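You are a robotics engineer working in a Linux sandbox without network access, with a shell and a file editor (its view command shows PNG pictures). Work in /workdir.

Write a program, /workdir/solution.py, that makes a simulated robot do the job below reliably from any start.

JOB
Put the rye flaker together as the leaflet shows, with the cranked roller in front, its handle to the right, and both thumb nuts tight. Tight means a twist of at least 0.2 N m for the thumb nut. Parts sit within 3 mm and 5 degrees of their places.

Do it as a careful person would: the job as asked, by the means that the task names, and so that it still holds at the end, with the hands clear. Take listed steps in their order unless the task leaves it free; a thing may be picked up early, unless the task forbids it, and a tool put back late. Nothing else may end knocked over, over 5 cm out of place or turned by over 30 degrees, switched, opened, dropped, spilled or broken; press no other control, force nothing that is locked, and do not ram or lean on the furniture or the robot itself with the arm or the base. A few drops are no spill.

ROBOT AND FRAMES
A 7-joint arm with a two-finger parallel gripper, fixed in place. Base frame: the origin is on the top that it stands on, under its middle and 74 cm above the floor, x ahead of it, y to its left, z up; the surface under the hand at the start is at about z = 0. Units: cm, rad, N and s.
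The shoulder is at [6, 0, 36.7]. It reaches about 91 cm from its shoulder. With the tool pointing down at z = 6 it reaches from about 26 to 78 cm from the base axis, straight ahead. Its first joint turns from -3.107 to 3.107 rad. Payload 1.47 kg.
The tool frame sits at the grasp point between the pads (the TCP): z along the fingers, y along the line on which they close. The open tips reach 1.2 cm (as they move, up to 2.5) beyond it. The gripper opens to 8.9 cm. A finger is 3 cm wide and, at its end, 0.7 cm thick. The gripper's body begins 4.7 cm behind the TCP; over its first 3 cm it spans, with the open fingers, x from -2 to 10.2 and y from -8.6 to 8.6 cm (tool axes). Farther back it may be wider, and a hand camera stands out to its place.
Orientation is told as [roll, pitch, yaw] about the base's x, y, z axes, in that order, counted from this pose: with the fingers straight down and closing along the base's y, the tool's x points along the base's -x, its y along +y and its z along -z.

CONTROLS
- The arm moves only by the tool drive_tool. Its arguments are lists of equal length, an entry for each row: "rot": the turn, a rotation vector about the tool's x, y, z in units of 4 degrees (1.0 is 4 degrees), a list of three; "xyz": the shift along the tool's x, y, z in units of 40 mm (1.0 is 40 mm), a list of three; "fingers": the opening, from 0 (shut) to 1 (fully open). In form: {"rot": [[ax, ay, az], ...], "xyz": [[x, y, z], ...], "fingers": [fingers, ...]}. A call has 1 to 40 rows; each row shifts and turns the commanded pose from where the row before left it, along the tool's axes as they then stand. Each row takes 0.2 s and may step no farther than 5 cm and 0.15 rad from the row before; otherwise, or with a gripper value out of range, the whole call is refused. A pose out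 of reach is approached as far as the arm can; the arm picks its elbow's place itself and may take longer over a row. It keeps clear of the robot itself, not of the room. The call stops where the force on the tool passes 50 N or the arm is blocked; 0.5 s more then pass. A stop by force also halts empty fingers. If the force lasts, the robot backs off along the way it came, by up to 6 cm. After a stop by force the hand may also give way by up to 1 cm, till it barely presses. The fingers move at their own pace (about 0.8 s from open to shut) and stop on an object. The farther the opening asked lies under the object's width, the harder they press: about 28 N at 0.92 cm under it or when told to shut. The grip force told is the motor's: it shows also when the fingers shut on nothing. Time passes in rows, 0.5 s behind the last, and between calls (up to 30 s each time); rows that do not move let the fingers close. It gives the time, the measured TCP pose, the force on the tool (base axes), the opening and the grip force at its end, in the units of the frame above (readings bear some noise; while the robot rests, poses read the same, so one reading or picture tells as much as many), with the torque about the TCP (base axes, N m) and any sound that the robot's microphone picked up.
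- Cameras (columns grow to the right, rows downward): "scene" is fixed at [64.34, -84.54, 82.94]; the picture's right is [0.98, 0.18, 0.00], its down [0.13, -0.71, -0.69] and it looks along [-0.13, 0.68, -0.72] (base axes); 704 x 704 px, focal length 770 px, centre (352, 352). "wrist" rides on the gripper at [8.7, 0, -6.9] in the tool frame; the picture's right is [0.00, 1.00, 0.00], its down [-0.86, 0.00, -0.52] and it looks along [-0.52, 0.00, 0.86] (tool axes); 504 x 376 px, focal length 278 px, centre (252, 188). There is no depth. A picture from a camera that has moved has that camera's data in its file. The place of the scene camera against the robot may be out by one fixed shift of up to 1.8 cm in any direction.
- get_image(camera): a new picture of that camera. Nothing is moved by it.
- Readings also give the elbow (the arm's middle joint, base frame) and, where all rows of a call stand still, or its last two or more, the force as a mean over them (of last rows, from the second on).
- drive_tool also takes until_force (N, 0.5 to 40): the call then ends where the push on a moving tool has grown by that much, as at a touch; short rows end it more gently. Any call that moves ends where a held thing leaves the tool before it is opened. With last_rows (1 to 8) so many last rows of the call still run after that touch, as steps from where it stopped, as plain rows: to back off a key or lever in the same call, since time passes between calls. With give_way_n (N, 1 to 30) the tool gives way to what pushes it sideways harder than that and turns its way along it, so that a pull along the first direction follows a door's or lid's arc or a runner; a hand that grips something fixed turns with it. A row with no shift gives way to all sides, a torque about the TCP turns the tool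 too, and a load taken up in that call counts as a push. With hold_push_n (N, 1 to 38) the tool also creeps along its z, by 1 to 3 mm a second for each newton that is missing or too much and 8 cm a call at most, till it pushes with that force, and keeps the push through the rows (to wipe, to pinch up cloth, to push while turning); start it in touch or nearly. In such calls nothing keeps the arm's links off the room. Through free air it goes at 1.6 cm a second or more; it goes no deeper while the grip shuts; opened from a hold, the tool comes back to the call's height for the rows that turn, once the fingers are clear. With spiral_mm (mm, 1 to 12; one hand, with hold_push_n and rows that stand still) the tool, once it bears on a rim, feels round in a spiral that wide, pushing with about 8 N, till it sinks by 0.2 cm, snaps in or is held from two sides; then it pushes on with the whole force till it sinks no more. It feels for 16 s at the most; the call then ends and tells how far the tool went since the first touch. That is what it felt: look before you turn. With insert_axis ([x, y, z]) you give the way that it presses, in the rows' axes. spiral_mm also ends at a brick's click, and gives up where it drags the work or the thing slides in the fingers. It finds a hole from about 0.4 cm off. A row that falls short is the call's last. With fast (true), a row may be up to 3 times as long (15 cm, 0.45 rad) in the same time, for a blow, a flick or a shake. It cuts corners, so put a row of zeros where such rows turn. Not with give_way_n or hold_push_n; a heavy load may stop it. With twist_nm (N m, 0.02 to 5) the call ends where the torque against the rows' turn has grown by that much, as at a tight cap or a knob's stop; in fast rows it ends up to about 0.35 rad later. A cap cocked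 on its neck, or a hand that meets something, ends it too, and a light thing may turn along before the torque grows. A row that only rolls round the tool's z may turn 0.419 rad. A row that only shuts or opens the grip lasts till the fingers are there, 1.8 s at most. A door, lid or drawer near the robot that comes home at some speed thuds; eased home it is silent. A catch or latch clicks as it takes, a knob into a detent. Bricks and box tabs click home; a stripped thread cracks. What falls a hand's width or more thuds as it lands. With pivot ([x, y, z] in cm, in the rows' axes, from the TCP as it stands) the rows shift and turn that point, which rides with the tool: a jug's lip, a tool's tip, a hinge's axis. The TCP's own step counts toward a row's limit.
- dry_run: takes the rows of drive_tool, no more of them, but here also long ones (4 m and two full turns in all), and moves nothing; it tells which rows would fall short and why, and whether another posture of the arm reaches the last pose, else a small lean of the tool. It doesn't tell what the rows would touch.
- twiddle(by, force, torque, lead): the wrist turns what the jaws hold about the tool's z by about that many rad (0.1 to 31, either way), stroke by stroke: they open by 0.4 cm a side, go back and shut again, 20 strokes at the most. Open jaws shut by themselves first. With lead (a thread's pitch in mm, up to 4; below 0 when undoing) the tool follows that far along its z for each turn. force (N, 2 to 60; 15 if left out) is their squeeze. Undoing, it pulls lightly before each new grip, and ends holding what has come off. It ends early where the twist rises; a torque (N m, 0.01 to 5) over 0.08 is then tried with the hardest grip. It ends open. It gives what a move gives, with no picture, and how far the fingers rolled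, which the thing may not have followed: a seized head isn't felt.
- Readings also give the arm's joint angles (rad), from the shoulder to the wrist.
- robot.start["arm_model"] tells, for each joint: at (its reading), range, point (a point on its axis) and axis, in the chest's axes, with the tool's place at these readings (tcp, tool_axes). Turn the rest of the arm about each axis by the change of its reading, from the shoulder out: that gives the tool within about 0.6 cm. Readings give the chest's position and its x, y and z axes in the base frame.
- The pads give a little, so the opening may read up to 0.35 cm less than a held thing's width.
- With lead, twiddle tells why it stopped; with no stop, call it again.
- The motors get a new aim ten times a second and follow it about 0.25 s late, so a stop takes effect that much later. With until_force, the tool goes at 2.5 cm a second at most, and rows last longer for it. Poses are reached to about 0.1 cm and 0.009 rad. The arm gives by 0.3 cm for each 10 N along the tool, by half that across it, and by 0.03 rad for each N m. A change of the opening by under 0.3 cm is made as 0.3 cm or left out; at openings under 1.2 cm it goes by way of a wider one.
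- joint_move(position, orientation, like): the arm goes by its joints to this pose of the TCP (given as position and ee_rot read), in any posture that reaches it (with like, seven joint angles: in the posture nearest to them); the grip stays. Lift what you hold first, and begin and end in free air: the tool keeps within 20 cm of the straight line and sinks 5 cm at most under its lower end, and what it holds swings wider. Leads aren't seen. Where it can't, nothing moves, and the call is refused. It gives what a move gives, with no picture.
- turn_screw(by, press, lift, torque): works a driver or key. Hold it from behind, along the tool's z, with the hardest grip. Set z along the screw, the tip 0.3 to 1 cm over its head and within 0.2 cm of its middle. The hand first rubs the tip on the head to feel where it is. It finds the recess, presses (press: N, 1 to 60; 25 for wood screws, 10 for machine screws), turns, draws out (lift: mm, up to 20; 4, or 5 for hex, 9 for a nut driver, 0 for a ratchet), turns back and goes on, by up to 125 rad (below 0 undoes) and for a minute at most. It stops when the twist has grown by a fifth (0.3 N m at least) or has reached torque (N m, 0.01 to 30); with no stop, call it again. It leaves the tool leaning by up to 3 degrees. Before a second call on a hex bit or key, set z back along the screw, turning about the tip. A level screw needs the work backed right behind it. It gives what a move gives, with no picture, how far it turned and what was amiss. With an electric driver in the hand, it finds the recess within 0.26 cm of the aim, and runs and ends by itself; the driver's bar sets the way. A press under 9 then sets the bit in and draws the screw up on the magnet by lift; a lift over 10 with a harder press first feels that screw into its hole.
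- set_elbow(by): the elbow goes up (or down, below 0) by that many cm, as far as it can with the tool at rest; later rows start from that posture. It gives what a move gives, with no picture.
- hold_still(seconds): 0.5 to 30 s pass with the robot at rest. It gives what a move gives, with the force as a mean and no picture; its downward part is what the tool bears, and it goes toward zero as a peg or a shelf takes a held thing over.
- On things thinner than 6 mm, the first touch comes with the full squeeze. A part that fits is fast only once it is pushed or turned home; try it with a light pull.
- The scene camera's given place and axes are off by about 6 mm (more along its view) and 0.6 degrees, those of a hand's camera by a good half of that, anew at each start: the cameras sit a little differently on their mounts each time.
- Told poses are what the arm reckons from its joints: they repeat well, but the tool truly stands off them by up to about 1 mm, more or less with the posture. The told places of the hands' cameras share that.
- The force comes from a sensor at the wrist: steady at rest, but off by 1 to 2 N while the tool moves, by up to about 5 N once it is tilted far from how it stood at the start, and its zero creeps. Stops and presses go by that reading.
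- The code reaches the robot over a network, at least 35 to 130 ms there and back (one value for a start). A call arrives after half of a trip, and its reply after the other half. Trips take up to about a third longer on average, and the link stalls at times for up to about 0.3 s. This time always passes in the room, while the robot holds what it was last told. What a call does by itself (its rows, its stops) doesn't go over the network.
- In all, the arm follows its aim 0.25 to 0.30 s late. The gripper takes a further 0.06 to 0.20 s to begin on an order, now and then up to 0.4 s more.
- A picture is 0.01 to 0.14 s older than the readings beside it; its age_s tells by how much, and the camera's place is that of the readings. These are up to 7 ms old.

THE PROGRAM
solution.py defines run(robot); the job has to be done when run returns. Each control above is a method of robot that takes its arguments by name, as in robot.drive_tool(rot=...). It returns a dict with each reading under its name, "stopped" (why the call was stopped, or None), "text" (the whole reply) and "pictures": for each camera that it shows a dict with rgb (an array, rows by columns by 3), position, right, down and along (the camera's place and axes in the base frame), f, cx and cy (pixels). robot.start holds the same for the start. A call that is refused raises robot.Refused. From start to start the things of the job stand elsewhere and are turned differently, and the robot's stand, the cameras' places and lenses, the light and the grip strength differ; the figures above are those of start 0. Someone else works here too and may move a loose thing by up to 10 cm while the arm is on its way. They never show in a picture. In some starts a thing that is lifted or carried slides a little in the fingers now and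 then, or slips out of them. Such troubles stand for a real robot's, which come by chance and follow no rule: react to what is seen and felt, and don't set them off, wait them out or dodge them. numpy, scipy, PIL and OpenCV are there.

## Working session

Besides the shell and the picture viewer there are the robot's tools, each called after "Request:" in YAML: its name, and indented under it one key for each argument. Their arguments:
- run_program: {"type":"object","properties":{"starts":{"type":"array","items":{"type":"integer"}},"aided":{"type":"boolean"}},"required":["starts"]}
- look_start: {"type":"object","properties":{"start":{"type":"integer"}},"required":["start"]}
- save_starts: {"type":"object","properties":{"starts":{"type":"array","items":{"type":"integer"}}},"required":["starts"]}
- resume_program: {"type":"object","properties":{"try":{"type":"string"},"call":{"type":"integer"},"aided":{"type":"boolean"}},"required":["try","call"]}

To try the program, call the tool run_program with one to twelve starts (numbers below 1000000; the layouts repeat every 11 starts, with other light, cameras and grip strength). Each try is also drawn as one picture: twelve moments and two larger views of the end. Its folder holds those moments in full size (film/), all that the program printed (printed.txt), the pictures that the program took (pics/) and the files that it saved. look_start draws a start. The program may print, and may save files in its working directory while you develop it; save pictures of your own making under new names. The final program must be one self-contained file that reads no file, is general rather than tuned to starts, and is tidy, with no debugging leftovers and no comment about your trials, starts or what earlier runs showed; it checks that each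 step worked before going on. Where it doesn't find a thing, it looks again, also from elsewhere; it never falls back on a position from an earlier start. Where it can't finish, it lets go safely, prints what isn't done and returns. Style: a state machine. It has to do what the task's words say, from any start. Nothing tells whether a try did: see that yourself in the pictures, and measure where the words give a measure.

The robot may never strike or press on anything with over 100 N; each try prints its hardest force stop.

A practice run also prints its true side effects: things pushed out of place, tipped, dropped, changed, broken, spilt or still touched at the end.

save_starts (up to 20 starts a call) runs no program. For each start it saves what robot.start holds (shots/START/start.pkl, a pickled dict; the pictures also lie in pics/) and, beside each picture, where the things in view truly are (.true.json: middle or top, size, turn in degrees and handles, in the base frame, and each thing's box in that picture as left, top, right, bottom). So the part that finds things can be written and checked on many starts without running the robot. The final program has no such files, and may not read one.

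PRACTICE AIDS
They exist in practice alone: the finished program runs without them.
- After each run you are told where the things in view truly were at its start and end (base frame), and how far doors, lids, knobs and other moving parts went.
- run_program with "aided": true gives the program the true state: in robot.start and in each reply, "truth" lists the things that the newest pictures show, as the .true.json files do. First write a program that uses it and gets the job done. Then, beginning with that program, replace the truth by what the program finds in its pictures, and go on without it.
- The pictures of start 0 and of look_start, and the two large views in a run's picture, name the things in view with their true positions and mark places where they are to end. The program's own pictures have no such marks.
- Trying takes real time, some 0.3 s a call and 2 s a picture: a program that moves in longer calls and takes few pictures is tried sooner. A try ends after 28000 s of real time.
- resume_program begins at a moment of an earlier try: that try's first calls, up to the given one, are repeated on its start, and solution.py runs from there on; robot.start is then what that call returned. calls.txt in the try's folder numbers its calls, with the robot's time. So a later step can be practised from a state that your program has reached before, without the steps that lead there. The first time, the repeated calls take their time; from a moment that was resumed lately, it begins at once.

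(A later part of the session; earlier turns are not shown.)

```bash
cd /workdir && cat src/f_world.py src/g_plan.py
```

```text
# ---------------------------------------------------------------- what stands where

MAP = 160  # how far the map of the table reaches from the base


class Thing:
    def __init__(self, kind, T, carrier=None):
        self.kind, self.shape, self.T = kind, SHAPES[kind], T
        self.carrier = carrier  # the rest, holder or frame that it sits in
        self.fallen = False  # it may lie in any way

    @property
    def at(self):
        return self.T[:3, 3]

    @property
    def middle(self):
        return placed(self.T, self.shape.middle)


class World:
    """The things, the table and the walls, as far as they are known."""

    def __init__(self, joints):
        self.joints = joints
        self.things = []
        self.seated = {}  # the part in each finished step's seat
        self.unknown = 28.0  # things that have not been recognised may stand this high
        self.table = np.zeros((0, 2))
        self.table_gaps = None
        self.rim = self.walls = np.zeros((0, 3))

    def all(self, kind):
        return [thing for thing in self.things if thing.kind == kind]

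    def one(self, kind):
        return next(iter(self.all(kind)), None)

    def loose(self, kind):
        return [thing for thing in self.all(kind) if thing not in self.seated.values()]

    def missing(self):
        wanted = collections.Counter(step.kind for step in STEPS)
        return list((wanted - collections.Counter(thing.kind for thing in self.things)).elements())

    def forget(self, thing):
        self.things = [other for other in self.things if thing not in (other, other.carrier)]

    def riders(self, carrier):
        return [thing for thing in self.things if thing.carrier is carrier]

    def free_slots(self, carrier, kind):
        """The poses in which the rest or the holder could take a part."""
        slots = [carrier.T @ pose(slot) for slot in CARRIED[carrier.kind][1]]
        slots = [T for T in slots if all(gap(T, rider.T)[0] > 2 for rider in self.riders(carrier))]
        return [U for T in slots for U in ([T] if kind == "panel" else [T, T @ spin(2, PI)])]

    def shapes(self, but=()):
        return [(thing.shape, thing.T) for thing in self.things if thing not in but]

    def move(self, thing, T):
        for rider in self.riders(thing):
            rider.T = T @ inverse(thing.T) @ rider.T
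        thing.T = T

    def add_table(self, view):
        """Widen the known table. Till the leaflet tells where its front is, all its edges count as walls."""
        self.table = np.unique(np.round(np.vstack([self.table, view.table_points()]) * 2) / 2, axis=0)
        self.rim = self.walls = ConvexHull(self.table).equations
        unseen = np.ones((2 * MAP + 1, 2 * MAP + 1), np.uint8)
        x, y = np.clip(np.round(self.table).astype(int) + MAP, 0, 2 * MAP).T
        unseen[y, x] = 0
        self.table_gaps = cv2.distanceTransform(unseen, cv2.DIST_L2, 3)
        if self.one("leaflet"):
            self.square_walls()

    def square_walls(self):
        along, back = self.one("leaflet").T[:2, :2].T
        self.walls = np.array([(*n, -np.max(self.table @ n)) for n in (along, -along, back)])

    def inside_rim(self, points):
        return -np.max(np.asarray(points)[..., :2] @ self.rim[:, :2].T + self.rim[:, 2], axis=-1)

    def cells(self, centre=None, radius=95.0):
        """Places on the table, a centimetre apart."""
        centre = self.joints.shoulder if centre is None else centre
        steps = np.arange(-radius, radius + 1)
        cells = np.array(np.meshgrid(steps, steps, [0.0])).reshape(3, -1).T
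        cells = cells[np.linalg.norm(cells, axis=1) <= radius] + (centre[0], centre[1], 0)
        return cells[self.inside_rim(cells) > 0]

    def covered(self, points):
        """How far each point is from the nearest place where the table's top was seen."""
        return pick(self.table_gaps, points[..., :2] + MAP)

    def room(self, shape, T, but=(), most=3.0):
        """The least room round a placed shape, the table left aside."""
        corners = placed(T, shape.corners)
        least = min(most, -np.max(corners[:, :2] @ self.walls[:, :2].T + self.walls[:, 2]) - 1.5)
        for other, U in self.shapes(but) + [(STAND, np.eye(4))]:
            least = apart(shape, T, other, U, least) if least > -1 else least
        return least

    def hand_room(self, T, width, but=(), most=3.0):
        """The least room round the hand; its body is counted with a margin."""
        fingers = finger_shape(width)
        return min(self.room(fingers, T, but, most), placed(T, fingers.corners)[:, 2].min(),
                   self.room(BODY, T, but, most + 0.5) - 0.5, placed(T, BODY.corners)[:, 2].min() - 0.5)

    def arm_room(self, q, but=()):
        balls = self.joints.balls(q)
        least = min(balls[:, 2].min(), -np.max(balls[:4, :2] @ self.walls[:, :2].T + self.walls[:, 2]) - 1.5)
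        for other, U in self.shapes(but):
            least = other.nearest(placed(inverse(U), balls), least)
        return least - 6.0


# ---------------------------------------------------------------- planning grips and ways

APPROACH = 7.0  # the hand stops this far back from a grip to look
LIFT = 2.2  # a part is clear of its slot when lifted by this much
SNUG = 0.12  # the least room that the fingers need
STRADDLE = 2.8  # the opening that has the catcher's knob between the fingers
TURNED_DROP = 0.6  # a part that was turned over may be let go this high over the table
PITCHES = np.radians([0, 10, -10, 20, -20, 30, -30, 38, -38, 45, -45, 52, 60])
MOVES = [move for move in itertools.product((0, -1, 1), (0, -1, 1), (1, 0)) if any(move)]


class Grip:
    """A way to hold a thing: `hold` is the thing's pose in the tool's axes, `lie` how it is to be set down."""

    def __init__(self, hold, pinch, pitch, lie, turning):
        self.hold, self.width, self.lie = hold, pinch.width, lie
        self.drop = TURNED_DROP * turning
        self.cost = pinch.cost + 3.0 * abs(pitch)
        self.opening = min(self.width + 2.0, FULL_OPEN)
        self.loose = min(max(self.width + 0.9, 1.3), FULL_OPEN)

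    def tool(self, T):
        """The tool's pose when the thing has the pose T."""
        return T @ inverse(self.hold)


def grips(pinches, T, lie=np.eye(4), pitches=PITCHES):
    """The ways to grip a thing at the pose T that is to be set down in this lie, the best liked first."""
    found, up = [], T[:3, :3] @ lie[2, :3]
    turning = up[2] < 0.85
    for pinch, side, pitch in itertools.product(pinches, SIDES, pitches):
        closing = side * T[:3, :3] @ (np.cos(pinch.heading), np.sin(pinch.heading), 0)
        if abs(closing[2]) > 0.5 or abs(closing @ up) > 0.05:
            continue
        tool = tool_pose((0, 0, 0), np.arctan2(-closing[0], closing[1]), pitch, np.arcsin(closing[2]))
        across, _, ahead = tool[:3, :3].T
        tip = placed(T, pinch.point) + pinch.past * ahead
        floor = (pinch.low + lie[2, 3] if lie[2, 2] > 0.9 else 0.3) - TURNED_DROP * turning
        tip += up * max(0, floor + 1.55 * abs(across @ up) - placed(lie @ inverse(T), tip)[2])
        tip[2] = max(tip[2], 0.15 + 1.55 * abs(across[2]) + (pinch.width / 2 + 1.8) * abs(closing[2]))
        if ahead @ up < -0.45:
            tool = shifted(tool, tip - tip_reach(pinch.width) * ahead)
            found.append(Grip(inverse(tool) @ T, pinch, np.arccos(min(-ahead[2], -ahead @ up, 1)), lie, turning))
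    return sorted(found, key=lambda grip: grip.cost)


def backed(T, by):
    """The tool drawn back along its fingers."""
    return T @ pose((0, 0, -by))


def dense(poses, step=1.5):
    """The poses and others between them."""
    found = [poses[0]]
    for A, B in zip(poses, poses[1:]):
        count = int(np.ceil(max(gap(A, B)[0] / step, 1e-3)))
        found += [between(A, B, (k + 1) / count) for k in range(count)]
    return found


class Planner:
    def __init__(self, world):
        self.world, self.joints = world, world.joints
        self.barred = []  # tool poses that the robot would not go to

    def posture(self, T, but=(), near=None):
        """Joint angles for a tool pose with the arm clear, or None."""
        if any(far < 2.0 and angle < 0.1 for far, angle in (gap(T, U) for U in self.barred)):
            return None
        q = self.joints.solve(T, near)
        return q if q is not None and self.world.arm_room(q, but) > 0.5 else None

    def followed(self, tools, but=()):
        """The arm's posture at the first of these tool poses, if it can go on through the rest."""
        first = q = self.posture(tools[0], but)
        for T in tools[1:]:
            q = None if q is None else self.posture(T, but, q)
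        return None if q is None else first

    # ------------------------------------------------------------ taking and putting

    def pick_cost(self, thing, T, grip, but=()):
        """What it costs to take a thing from the pose T with this grip; inf if it can't be done."""
        tool, skip = grip.tool(T), (thing, *but)
        tools = [backed(tool, APPROACH), tool, shifted(tool, LIFT * UP)]
        q = self.followed(tools, skip)
        if q is None or apart(finger_shape(grip.width + 0.6), tool, thing.shape, T, 1.0) < SNUG:
            return np.inf
        least = min(self.world.hand_room(U, grip.width, skip, 0.6) for U in tools[1:])
        for U in dense(tools[:2], 2.5):
            least = min(least, self.world.hand_room(U, grip.opening, skip, 0.6))
            if min(least, *(apart(s, U, thing.shape, T, 1.0) for s in (finger_shape(grip.opening), BODY))) < SNUG:
                return np.inf
        return 1.5 * max(0.0, 0.6 - least) + max(0.0, 1.1 - q[3]) + max(0.0, abs(q[6]) - 2.6)

    def put_cost(self, thing, path, grip, carrier=None, but=()):
        """What it costs to lead a held thing along the path and let it go; inf if it can't be done."""
        world, skip, end = self.world, (thing, *but), grip.tool(path[-1])
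        inside = (*skip, carrier, *world.riders(carrier)) if carrier else skip
        least = world.hand_room(end, grip.loose, skip, 0.5)
        for T in path[:0:-1] + dense(path, 2.5):
            least = min(least, world.hand_room(grip.tool(T), grip.width, skip, 0.5))
            if least < SNUG or world.room(thing.shape, T, inside, 0.5) < 0.4:
                return np.inf
        away = [end, shifted(end, APPROACH * UP)]
        q = self.followed([grip.tool(T) for T in path] + away[1:], skip)
        if q is None or min(world.hand_room(U, grip.loose, skip, 0.5) for U in dense(away, 2.5)) < SNUG:
            return np.inf
        return max(0.0, 0.5 - least) + max(0.0, abs(q[6]) - 2.5)

    def ways_in(self, thing, step, but=()):
        """The ways by which a part may go to its seat: a cost, and poses in the frame's axes."""
        seat, ways = pose(step.seat), []
        if step.kind == "catcher":
            stops = [stop for stop in (-5.0, -6.0, -7.7) if self.shove(stop, (thing, *but), 0.45)]
            for start, stop in itertools.product((-11.9, -9.5, -7.7, -6.0, -5.0), stops):
                moves = ((0, start, 13.5), (0, start, 0.1), (0, stop, 0.1))
                if start <= stop:
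                    ways.append((0.4 * (start + 11.9) - 0.3 * (stop + 5.0), [shifted(seat, by) for by in moves]))
        else:
            lift = STUD_TOP + 1.5 - step.seat[2] + (2.0 if "roller" in step.kind else 0.0)
            for k in range(TURNS[step.kind]):
                end = seat @ spin(2, 2 * PI * k / TURNS[step.kind])
                ways.append((0.0, [shifted(end, lift * UP), end]))
        return sorted(ways, key=lambda way: way[0])

    def way_in(self, thing, ways, grip, but=()):
        """The cheapest of these ways with this grip: its cost and its poses."""
        frame, best = self.world.one("frame"), (np.inf, None)
        for extra, path in ways:
            if extra + 0.4 < best[0]:
                cost = extra + self.put_cost(thing, [frame.T @ T for T in path], grip, frame, but)
                best = min(best, (cost, path), key=lambda way: way[0])
        return best

    def seating(self, thing, step, but=()):
        """The best few grips with which the part can go into its seat, with their costs."""
        pinches = [pinch for pinch in PINCHES[step.kind] if pinch.cost < 1]
        pitches = PITCHES[np.abs(PITCHES) < {"nut": 0.01, "catcher": 0.6}.get(step.kind, 0.4)]
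        ways, found = self.ways_in(thing, step, but), []
        for grip in grips(pinches, pose(10 * UP), pitches=pitches):
            if len(found) < 16:
                cost = grip.cost + self.way_in(thing, ways, grip, but)[0]
                found += [(cost, grip)] if np.isfinite(cost) else []
        return sorted(found, key=lambda choice: choice[0])

    def direct(self, thing, T, seating):
        """The best of the seating grips with which a thing can be taken from the pose T, or None."""
        best = (np.inf, None)
        for cost, grip in seating if T[2, 2] > 0.85 else []:
            if cost < best[0]:
                best = min(best, (cost + self.pick_cost(thing, T, grip), grip), key=lambda choice: choice[0])
        return best[1]

    def free_spots(self, thing):
        """Places in easy reach with room all round, the roomiest first."""
        world = self.world
        cells = world.cells(radius=60.0)[::7]
        cells = cells[np.linalg.norm(cells[:, :2] - self.joints.shoulder[:2], axis=1) > 34]
        ring = circle(np.zeros(3), UP, thing.shape.radius + 2, 12)[0]
        room = world.inside_rim(cells) * (world.covered(cells[:, None] + ring).max(1) < 3) * (world.covered(cells) < 2)
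        for shape, T in world.shapes([thing]):
            nearest = placed(T, np.clip(placed(inverse(T), cells), shape.low, shape.high))
            room = np.minimum(room, np.linalg.norm((nearest - cells)[:, :2], axis=1))
        merit = np.minimum(room, thing.shape.radius + 7) - 0.03 * np.linalg.norm(cells - thing.at, axis=1)
        for _ in range(4):
            best = merit.argmax()
            yield cells[best]
            merit[np.linalg.norm(cells - cells[best], axis=1) < 8] = -np.inf

    def places(self, thing, grip):
        """Poses in which a thing might be set down, each with the rest or holder that would take it."""
        for kind, (kinds, _) in CARRIED.items():
            if thing.kind in kinds:
                for carrier in self.world.all(kind):
                    for T in self.world.free_slots(carrier, thing.kind):
                        yield from [(T, carrier), (T @ spin(2, PI), carrier)][:1 + (thing.kind == "panel")]
                return
        heading = yaw_of(grip.tool(thing.T)) - self.joints.bearing(thing.at) - yaw_of(grip.tool(grip.lie))
        for spot, turn in itertools.product(self.free_spots(thing), (0, 0.8, -0.8, 1.6, -1.6, 2.4, -2.4, PI)):
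            yield upright(spot[0], spot[1], self.joints.bearing(spot) + heading + turn) @ grip.lie, None

    def parking(self, thing, grip, seating):
        """A place to which this grip can bring a thing, and from which it can be seated; or None."""
        for T, carrier in self.places(thing, grip):
            path = [shifted(T, 5 * UP), shifted(T, grip.drop * UP * (carrier is None))]
            if np.isfinite(self.put_cost(thing, path, grip, carrier)):
                if not seating or T[2, 2] < 0.9 or self.direct(thing, T, seating[:6]):
                    return T, carrier
        return None

    def fetch(self, thing, seating=()):
        """The best grip that brings a thing to a better place or turns it more upright, or None."""
        better = [lie @ spin(2, k * PI) for lie in lies(thing.kind) for k in range(min(2, TURNS[thing.kind]))
                  if thing.T[2, 2] + 0.5 < lie[2, 2] < 0.9]
        for lie in [np.eye(4)] + better:
            choices = [(grip.cost + self.pick_cost(thing, thing.T, grip), grip)
                       for grip in grips(PINCHES[thing.kind], thing.T, lie)]
            for cost, grip in sorted(choices, key=lambda choice: choice[0]):
                if np.isfinite(cost) and self.parking(thing, grip, seating):
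                    return grip
        return None

    def move_for(self, step):
        """What to take next and how: a thing, a grip, and whether it is only set down elsewhere."""
        world, frame = self.world, self.world.one("frame")
        parts = sorted(world.loose(step.kind),
                       key=lambda thing: (thing.carrier is not frame, abs(self.joints.radius(thing.at) - 45)))
        seating = self.seating(parts[0], step, parts[1:] if parts[0].carrier is frame else ())
        for thing in parts:
            if grip := self.direct(thing, thing.T, seating):
                return thing, grip, False
        for thing in parts:
            if grip := seating and self.fetch(thing, seating):
                return thing, grip, True
        near = [parts[0].at] if seating else [placed(frame.T, step.seat), placed(frame.T, (0, -12, 0))]
        others = [thing for thing in world.things if thing.kind in PINCHES and not thing.carrier]
        for other in sorted(others, key=lambda thing: np.linalg.norm(near - thing.at, axis=1).min())[:4]:
            if seating:
                frees = any(np.isfinite(self.pick_cost(parts[0], parts[0].T, grip, [other]))
                            for grip in grips(PINCHES[step.kind], parts[0].T))
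            else:
                frees = self.seating(parts[0], step, [other])
            if grip := frees and self.fetch(other):
                return other, grip, True
        return None

    def shove(self, out, but, margin):
        """Tool poses that push the catcher home from this far out, a finger on each side of its knob."""
        frame = self.world.one("frame")

        def touching(y, side, lean):
            tool = tool_pose((0, 0, 0), side * PI / 2, -side * lean)
            corner = placed(tool, (-side * 1.55, 0, tip_reach(STRADDLE)))
            return frame.T @ shifted(tool, (0, y - 5.5, 2.6 + 3.1 * np.sin(lean)) - corner)

        for last, first, side in itertools.product((0.33, 0.45, 0.55), (0.33, 0.15, 0.0), SIDES):
            start, end = touching(out - 0.6, side, first), touching(0.3, side, last)
            tools = [shifted(start, 6 * UP), start, end, backed(end, APPROACH + 2)]
            if self.followed(tools, but) is not None and self.world.hand_room(start, STRADDLE, but) > margin:
                if all(self.world.hand_room(T, STRADDLE, but, 0.5) > 0.2 for T in dense(tools)):
                    return tools
        return None

    # ------------------------------------------------------------ ways through the air

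    def room_at(self, T, q, width, load):
        """The least room round the arm, the hand and its load (a thing and its grip, or None)."""
        but = load[:1] if load else ()
        least = min(self.world.hand_room(T, width, but), self.world.arm_room(q, but))
        if load:
            least = min(least, self.world.room(load[0].shape, T @ load[1].hold, but), self.lowest(T, width, load))
        return least

    @staticmethod
    def lowest(T, width, load):
        shapes = [(finger_shape(width), T), (BODY, T)] + ([(load[0].shape, T @ load[1].hold)] if load else [])
        return min(placed(U, shape.corners)[:, 2].min() for shape, U in shapes)

    def is_free(self, T, q, width, load):
        return self.lowest(T, width, load) > self.world.unknown and self.room_at(T, q, width, load) > 2.0

    def viewpoints(self, target, distance, turns=(0, 0.8, -0.8, 1.6, -1.6, 2.4, -2.4),
                   pitches=(0.45, 0.25, 0.65, 0.05, 0.85, 1.0)):
        """Free tool poses from which the camera has the target before it."""
        for turn, pitch in itertools.product(turns, pitches):
            T = tool_pose((0, 0, 0), self.joints.bearing(target) + PI + turn, pitch)
            T = shifted(T, target - placed(T @ HAND_CAMERA, (0, -0.1 * distance, distance)))
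            q = self.posture(T)
            if q is not None and self.is_free(T, q, FULL_OPEN, None):
                yield T

    def lifts(self, T, q, width, load):
        """Ways up from this pose into free air, searched in steps of 2 cm: cost, corners and last posture."""
        here = min(self.room_at(T, q, width, load), 1.5)
        queue, tried, found = [(0.0, 0.0, [(0, 0, 0)], (0, 0, 0), q)], set(), {}
        while queue and len(tried) < 200:
            _, cost, corners, last, near = heapq.heappop(queue)
            cell = corners[-1]
            if cell in tried:
                continue
            tried.add(cell)
            U = shifted(T, 2.0 * np.array(cell))
            near = self.joints.solve(U, near) if any(cell) else q
            room = -np.inf if near is None else self.room_at(U, near, width, load)
            if room < min(here, 0.5) - 0.15:
                continue
            cost += 6 * max(0.0, here - room)
            low = self.lowest(U, width, load)
            if room > 2.0 and low > self.world.unknown:
                found.setdefault(cell[2], (cost, [shifted(T, 2.0 * np.array(c)) for c in corners], near))
                if low > 31:
                    break
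            for move in MOVES if room > 0.6 else MOVES[:1]:
                total = cost + 2 * np.linalg.norm(move) + 1.5 * (move != last and any(cell))
                to = tuple(a + b for a, b in zip(cell, move))
                way = (corners[:-1] if move == last else corners) + [to]
                heapq.heappush(queue, (total - 3.6 * to[2], total, way, move, near))
        return list(found.values())

    def sweep_is_clear(self, start, end, width, load):
        count = int(np.abs((end - start) * (2.5, 2, 1, 1.5, 1, 1, 0.5)).max() / 0.1) + 2
        postures = np.linspace(start, end, count)
        return all(self.is_free(self.joints.forward(q)[0], q, width, load)
                   for q in postures[np.argsort(np.abs(np.arange(count) - count / 2))])

    def route(self, T, q, goal, width, load):
        """A way from the pose T to the goal: the corners and the top posture of a way up from each."""
        q_goal = self.joints.solve(goal)
        if q_goal is None:
            return None
        pairs = itertools.product(self.lifts(T, q, width, load), self.lifts(goal, q_goal, width, load))
        for (_, up, q_start), (_, down, q_end) in sorted(pairs, key=lambda pair: pair[0][0] + pair[1][0]):
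            if self.sweep_is_clear(q_start, q_end, width, load):
                return up, q_start, down, q_end
        return None
```

```bash
cd /workdir && cat src/h_hand.py src/i_eyes.py
```

```text
# ---------------------------------------------------------------- moving with and without a part

class Trouble(Exception):
    """A step has gone wrong."""


class Hand:
    """The arm's moves round the known things, and the part that it holds."""

    def __init__(self, robot):
        self.robot, self.arm = robot, Arm(robot)
        self.world = World(self.arm.joints)
        self.planner = Planner(self.world)
        self.mount = np.eye(4)  # how the camera sits, against how it is told to
        self.load = None  # the held thing and its grip
        self.sighted = None  # the thing's pose in the fingers when it was last seen there
        self.gripped = 0.0  # the opening at which the fingers stopped on it
        self.unloaded = np.zeros(3)  # the force that is read while it touches nothing
        self.lost = None  # where a thing went missing

    def lose(self, thing, where):
        self.world.forget(thing)
        self.lost = where * (1, 1, 0)

    def check_load(self):
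        shut_on = self.gripped > 0.3 and self.arm.width < self.gripped - min(0.6, 0.6 * self.gripped)
        if self.load and (self.arm.let_go or shut_on):
            thing, self.load = self.load[0], None
            self.lose(thing, self.arm.tool[:3, 3])
            raise Trouble(f"the {thing.kind} has left the fingers")

    def line(self, T, **options):
        there = max(gap(self.arm.aim, T)) < 1e-3 or self.arm.line(T, **options)
        self.check_load()
        if not there:
            raise Trouble("a straight move fell short")

    def feel(self, T, force, speed):
        touched = self.arm.feel(T, force, speed)
        self.check_load()
        return touched

    def travel(self, goal, detour=True):
        """Go to a pose over all that stands between."""
        arm, joints = self.arm, self.arm.joints
        route = self.planner.route(arm.aim, arm.q, goal, arm.width, self.load)
        if route is None and detour:
            bearing = (joints.bearing(goal[:3, 3]) + joints.bearing(arm.aim[:3, 3])) / 2
            self.travel(tool_pose(joints.shoulder + placed(spin(2, bearing), (44, 0, 0)), bearing + PI), False)
            return self.travel(goal, False)
        if route is None:
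            self.planner.barred.append(goal)
            raise Trouble("no free way")
        up, q_start, down, q_end = route
        for T in up:
            self.line(T)
        pieces = int(abs(q_end[0] - q_start[0]) / 1.2) + 1
        for k, q in enumerate(np.linspace(q_start, q_end, pieces + 1)[1:], 1):
            there = arm.swing(down[-1] if k == pieces else joints.forward(q)[0], q)
            self.check_load()
            if not there:
                self.planner.barred.append(goal)
                raise Trouble("the arm would not swing there")
        for T in down[-2::-1]:
            self.line(T, settle=int(T is down[0]))

    def look(self):
        arm = self.arm
        view = View(self.robot.get_image(camera="wrist")["pictures"]["wrist"], self.mount)
        arm.aim = view.told @ inverse(HAND_CAMERA)
        view.blockers = [(finger_shape(arm.width), arm.aim), (STAND, np.eye(4))]
        if self.load:
            self.load[0].T = arm.aim @ self.load[1].hold
        return view

    def look_at(self, target, distance, **options):
        """A list with a picture of the target, or an empty one if the camera can't get there."""
        self.arm.grip(FULL_OPEN)
        for T in itertools.islice(self.planner.viewpoints(target, distance, **options), 3):
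            try:
                self.travel(T, detour=False)
            except Trouble:
                continue
            return [self.look()]
        return []

    def close_on(self, thing, grip):
        """Shut the fingers on the thing between them."""
        arm, planned = self.arm, grip.tool(thing.T)
        arm.grip(grip.width - 1.2)
        arm.rest(2)
        if not -0.5 < arm.width - grip.width < 0.3:
            raise Trouble(f"the fingers missed the {thing.kind}")
        view = self.look()
        off = inverse(planned) @ arm.aim
        grip.hold = pose(-off[:3, 3] * (1, 0, 1)) @ spin(1, -turn_vector(off[:3, :3])[1]) @ grip.hold
        self.sighted = self.sight(thing, grip.hold, view)
        self.load, self.gripped, thing.carrier = (thing, grip), arm.width, None

    def let_go(self, T, carrier):
        """Leave the held part at this pose and rise."""
        self.check_load()
        (thing, grip), self.load = self.load, None
        thing.T, thing.carrier = T, carrier
        self.arm.grip(grip.loose)
        self.arm.rest(1)
        self.line(shifted(self.arm.aim, APPROACH * UP), speed=10.0, settle=1)

    def sight(self, thing, like, view):
        """A gripped thing's pose in the tool's axes, as the picture has it."""
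        tool, others = self.arm.aim, self.world.shapes([thing])
        T, score = fit(thing.shape, tool @ like, [view], others, 0.3, IN_HAND, tool)
        if self.arm.width > 0.6:  # a sheet is seen edge on, which tells too little
            U, slipped = fit(thing.shape, tool @ like, [view], others, 0.9, SLIPPED, tool)
            T, score = (U, slipped) if slipped > score + 0.06 else (T, score)
        if score < 0.3:
            raise Trouble(f"the {thing.kind} is not in the fingers as it should be")
        return inverse(tool) @ T

    def follow_slide(self, view):
        """Correct the grip if the part has slid between the fingers. True if it has."""
        (thing, grip), tool = self.load, self.arm.aim
        sighted = self.sight(thing, self.sighted, view)
        points, tangents = visible_edges(thing.shape, tool @ sighted, view)
        now, along, before = (view.project(placed(tool @ T, p)) for T, p in
                              ((sighted, points), (sighted, points + 0.01 * tangents), (self.sighted, points)))
        normals = (along - now)[:, ::-1] * (1, -1) / np.linalg.norm(along - now, axis=1, keepdims=True)
        if np.percentile(np.abs(np.sum(normals * (now - before), 1)), 85) < 3.0:
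            return False
        grip.hold, self.sighted = sighted @ inverse(self.sighted) @ grip.hold, sighted
        thing.T = tool @ grip.hold
        return True

    def bring(self, T, **options):
        """Move the held part straight to a pose."""
        self.line(self.load[1].tool(T), **options)

    def left_to(self, T, way):
        """How far the held part still has to go along this way."""
        return (self.load[1].tool(T)[:3, 3] - self.arm.tool[:3, 3]) @ way

    def lead(self, T, within, way=-UP, beyond=0.6):
        """Lead the held part along a way till it rests at T, or `within` that much of it.

        Where it catches, the hand gives way to the sideways push; where it meets a flat, it tries beside.
        """
        arm, first, before = self.arm, self.arm.aim[:3, 3], np.inf
        beside = (circle(np.zeros(3), way, radius, 6)[0][k] for radius in (0.2, 0.35, 0.5) for k in (0, 3, 1, 4, 2, 5))
        for _ in range(18):
            self.feel(shifted(arm.aim, (self.left_to(T, way) + beyond) * way), 4.0, 2.0)
            left, touch = self.left_to(T, way), arm.aim
            if left < 0.15 or before - 0.05 < left < within:
                return
            arm.drive([shifted(touch, 0.15 * way)] * 3)
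            push, before = arm.force - self.unloaded, left
            against = -push @ way
            aside = push + against * way
            if np.linalg.norm(aside) > 0.5 + 0.1 * against:
                step = aside * min(0.03 + 0.04 / np.linalg.norm(aside), 0.14 / np.linalg.norm(aside))
                arm.drive([shifted(touch, step)])
            elif against > 2.5 and left > within:
                step = first + next(beside) - touch[:3, 3]
                arm.drive([shifted(touch, -0.2 * way), shifted(touch, step - (step @ way + 0.2) * way)])
        raise Trouble(f"the {self.load[0].kind} stops {self.left_to(T, way):.1f} cm short of its place")


# ---------------------------------------------------------------- finding and measuring

# Rings of pictures round the arm: radius, spacing and offset. The later ones fill the gaps of the first.
SCANS = (((30, 0.7, 0.0), (66, 0.42, 0.0)), ((48, 0.6, 0.3), (80, 0.35, 0.2)), ((20, 0.8, 0.4), (58, 0.4, 0.1)))
SEARCH_ORDER = ("plate", "catcher", "hopper", "cranked roller", "plain roller", "bearing", "panel", "keeper", "nut")


def closest_turn(kind, T, like):
    """Of the poses in which the thing looks as at T, the one nearest to another."""
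    return min((T @ spin(2, 2 * PI * k / TURNS[kind]) for k in range(TURNS[kind])), key=lambda U: gap(U, like)[1])


class Eyes:
    """Keeps the world up to date from the hand camera's pictures."""

    def __init__(self, hand):
        self.hand, self.world = hand, hand.world
        self.views = []  # the pictures taken since something was last moved
        self.scans = itertools.cycle(SCANS)

    def scan(self):
        """Take pictures of the whole table from high up."""
        hand, world = self.hand, self.world
        targets = [tuple(placed(spin(2, a), (radius, 0, 0)) + world.joints.shoulder * (1, 1, 0))
                   for radius, spacing, first in next(self.scans) for a in np.arange(first - 2.8, 2.8, spacing)]
        while on_table := [target for target in targets if world.inside_rim(target) > 2]:
            target = min(on_table, key=lambda at: np.linalg.norm(at - hand.arm.tool[:3, 3]))
            targets.remove(target)
            for view in hand.look_at(np.array(target), 46.0):
                self.views.append(view)
                world.add_table(view)

    def look_round(self, at, distance, turns):
        for turn in turns:
            self.views += self.hand.look_at(at, distance, turns=(turn, turn - 0.5, turn + 0.5))

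    def spot_leaflet(self):
        """Its foot covers a wide patch of the table, whose top shows before it and to both sides."""
        world, tried = self.world, []
        under = [(x, y, 0) for x in np.linspace(-18, 18, 9) for y in (3, 7, 11)]
        beside = [(x, -2, 0) for x in np.linspace(-20, 20, 11)] + [(s * 23, y, 0) for s in SIDES for y in (0, 4, 8)]
        cells = world.cells()
        cells = cells[(np.abs(world.covered(cells) - 1) < 0.8) & (np.linalg.norm(cells, axis=1) > 25)]
        for yaw in np.arange(0, 2 * PI, 0.07):
            hidden, shown = (np.mean(world.covered(cells[:, None] + placed(spin(2, yaw), points)) > 1.5, axis=1)
                             for points in (under, beside))
            merit = hidden * (1 - shown)
            tried += [(merit[k], yaw, *cells[k, :2]) for k in np.argsort(merit)[-3:]]
        search, fits = Search("leaflet", self.views), []
        for _, yaw, x, y in sorted(tried, reverse=True):
            T = upright(x, y, yaw)
            if len(fits) < 8 and all(gap(T, U)[0] > 3 or gap(T, U)[1] > 0.15 for U, _ in fits):
                fits.append(search.settle(search.settle(T, 4.0)[0], 1.0))
        T, score = best_of(fits)
        if score > LIKELY:
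            world.things.append(Thing("leaflet", T))
            world.square_walls()

    def calibrate(self, frame, views):
        """Fit the camera's mount to pictures of the frame from all sides. False if they don't agree."""
        mount = self.hand.mount
        for start in sorted(itertools.product((0, -0.6, 0.6), repeat=3), key=np.linalg.norm):
            mount[:], T = pose(start), frame.T
            for slack in (0.9, 0.6, 0.3):
                T, score = fit(frame.shape, T, views, slack=slack, calibrate=True)
            if score > 0.7:
                frame.T = T
                return True
        mount[:] = np.eye(4)
        return False

    def search(self, kind, cells, ways, views, but=(), fallen=False):
        search = Search(kind, views, self.world.shapes(but))
        T, score = search.among(cells, ways)
        if fallen and score > 0:
            U, free = search.settle(T, 0.6, ANYHOW)
            return (U, free) if free > score + 0.05 else (T, score)
        return T, score

    def spot(self, kind, cells, fallen=False):
        """Add a thing of this kind to the world if the pictures show one; a doubtful one is seen from closer."""
        ways = lies(kind) if fallen else [np.eye(4)]
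        T, score = self.search(kind, cells, ways, self.views, fallen=fallen)
        if DOUBTFUL < score < (1.0 if fallen else 0.68):
            middle = placed(T, SHAPES[kind].middle)
            self.look_round(middle, 30.0, (-0.9, 0.9))
            T, score = self.search(kind, self.world.cells(middle, 4.0), ways, self.views, fallen=fallen)
        if score > LIKELY:
            self.world.things.append(Thing(kind, T))
            self.world.things[-1].fallen = fallen
        return score > LIKELY

    def spot_riders(self, carrier):
        """Which of its parts a carrier holds in which slot."""
        world = self.world
        for kind in CARRIED[carrier.kind][0]:
            if kind in world.missing() and (slots := world.free_slots(carrier, kind)):
                T, score = best_of(fit(SHAPES[kind], T, self.views, world.shapes(), 0.4, IN_SLOT, T) for T in slots)
                if score > 0.35 and not Search(kind, self.views, world.shapes()).has_gone(T):
                    world.things.append(Thing(kind, T, carrier))

    def spot_parts(self, cells, fallen):
        """Find the missing parts; `fallen` names the kinds that may lie in any way."""
        world = self.world
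        for kind, (kinds, _) in CARRIED.items():
            if set(kinds) & set(world.missing()) - fallen and (world.one(kind) or self.spot(kind, cells)):
                self.spot_riders(world.one(kind))
        for kind in SEARCH_ORDER:
            if kind in fallen or not any(kind in kinds for kinds, _ in CARRIED.values()):
                while kind in world.missing() and self.spot(kind, cells, kind in fallen):
                    pass

    def measure(self, thing, view):
        """Bring a thing's pose up to date; False if it is not there."""
        world = self.world
        if thing.carrier:
            if not self.measure(thing.carrier, view):
                return False
            thing.T, score = fit(thing.shape, thing.T, [view], world.shapes([thing]), 0.3, IN_SLOT, thing.T)
            return score > 0.4
        if thing.kind == "frame" and self.measure_frame(view):
            return True
        search = Search(thing.kind, [view], world.shapes([thing]))
        ways = lies(thing.kind) if thing.fallen else [np.eye(4)]
        middle = thing.middle * (1, 1, 0)
        T, score = best_of([search.settle(thing.T, 0.5)] + [search.near(middle, lie) for lie in ways])
        if score < SURE:
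            T, score = best_of([(T, score), self.search(thing.kind, world.cells(middle, 13.0), ways, [view], [thing])])
        if score > LIKELY:
            world.move(thing, closest_turn(thing.kind, T, thing.T))
        return score > LIKELY

    def measure_frame(self, view):
        """Refine the frame's pose if the picture shows enough of it; False if it is not there."""
        frame = self.world.one("frame")
        others = self.world.shapes([frame])
        if len(visible_edges(frame.shape, frame.T, view, others)[0]) < 250:
            return True
        T, score = fit(frame.shape, frame.T, [view], others, 0.35)
        if score > 0.45:
            self.world.move(frame, T)
        return score > 0.45

    def still_there(self, thing, view):
        T, score = fit(thing.shape, thing.T, [view], self.world.shapes([thing]), 0.4, IN_SEAT)
        return score > 0.35 and gap(T, thing.T)[0] < 0.5

    def notice_changes(self, view, but):
        """Follow the other things that have been moved out of this picture's places. True if there are any."""
        world, changed = self.world, False
        for thing in [thing for thing in world.things if thing not in but and not thing.carrier]:
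            if view.sees(thing.middle[None])[0] and thing.kind != "leaflet":
                search = Search(thing.kind, [view], world.shapes([thing, *world.riders(thing)]))
                if search.has_gone(thing.T) and not self.still_there(thing, view):
                    changed = True
                    if not self.measure(thing, view) and thing.kind != "frame":
                        self.hand.lose(thing, thing.middle)
        return changed

    def in_seat(self, thing, step, views):
        """Whether a part sits in its seat; if not, it gets the pose in which it is seen, or is lost."""
        frame, others = self.world.one("frame"), self.world.shapes([thing])
        out = -frame.T[:3, 1] if step.kind == "catcher" else UP
        seat = closest_turn(thing.kind, frame.T @ pose(step.seat), thing.T)
        fits = [fit(thing.shape, shifted(seat, far * out), views, others, 0.3, IN_SEAT) for far in (0, 0.6, 1.2, 2, 3)]
        T, score = best_of([(fits[0][0], fits[0][1] + 0.08)] + fits[1:])
        far, angle = gap(T, seat)
        if score < 0.4:
            self.hand.lose(thing, seat[:3, 3])
            return False
        swings = thing.kind in ("cranked roller", "plain roller", "nut")
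        seated = far < 0.35 and (angle < 0.07 or swings)
        thing.T = seat if seated else T
        return seated
```

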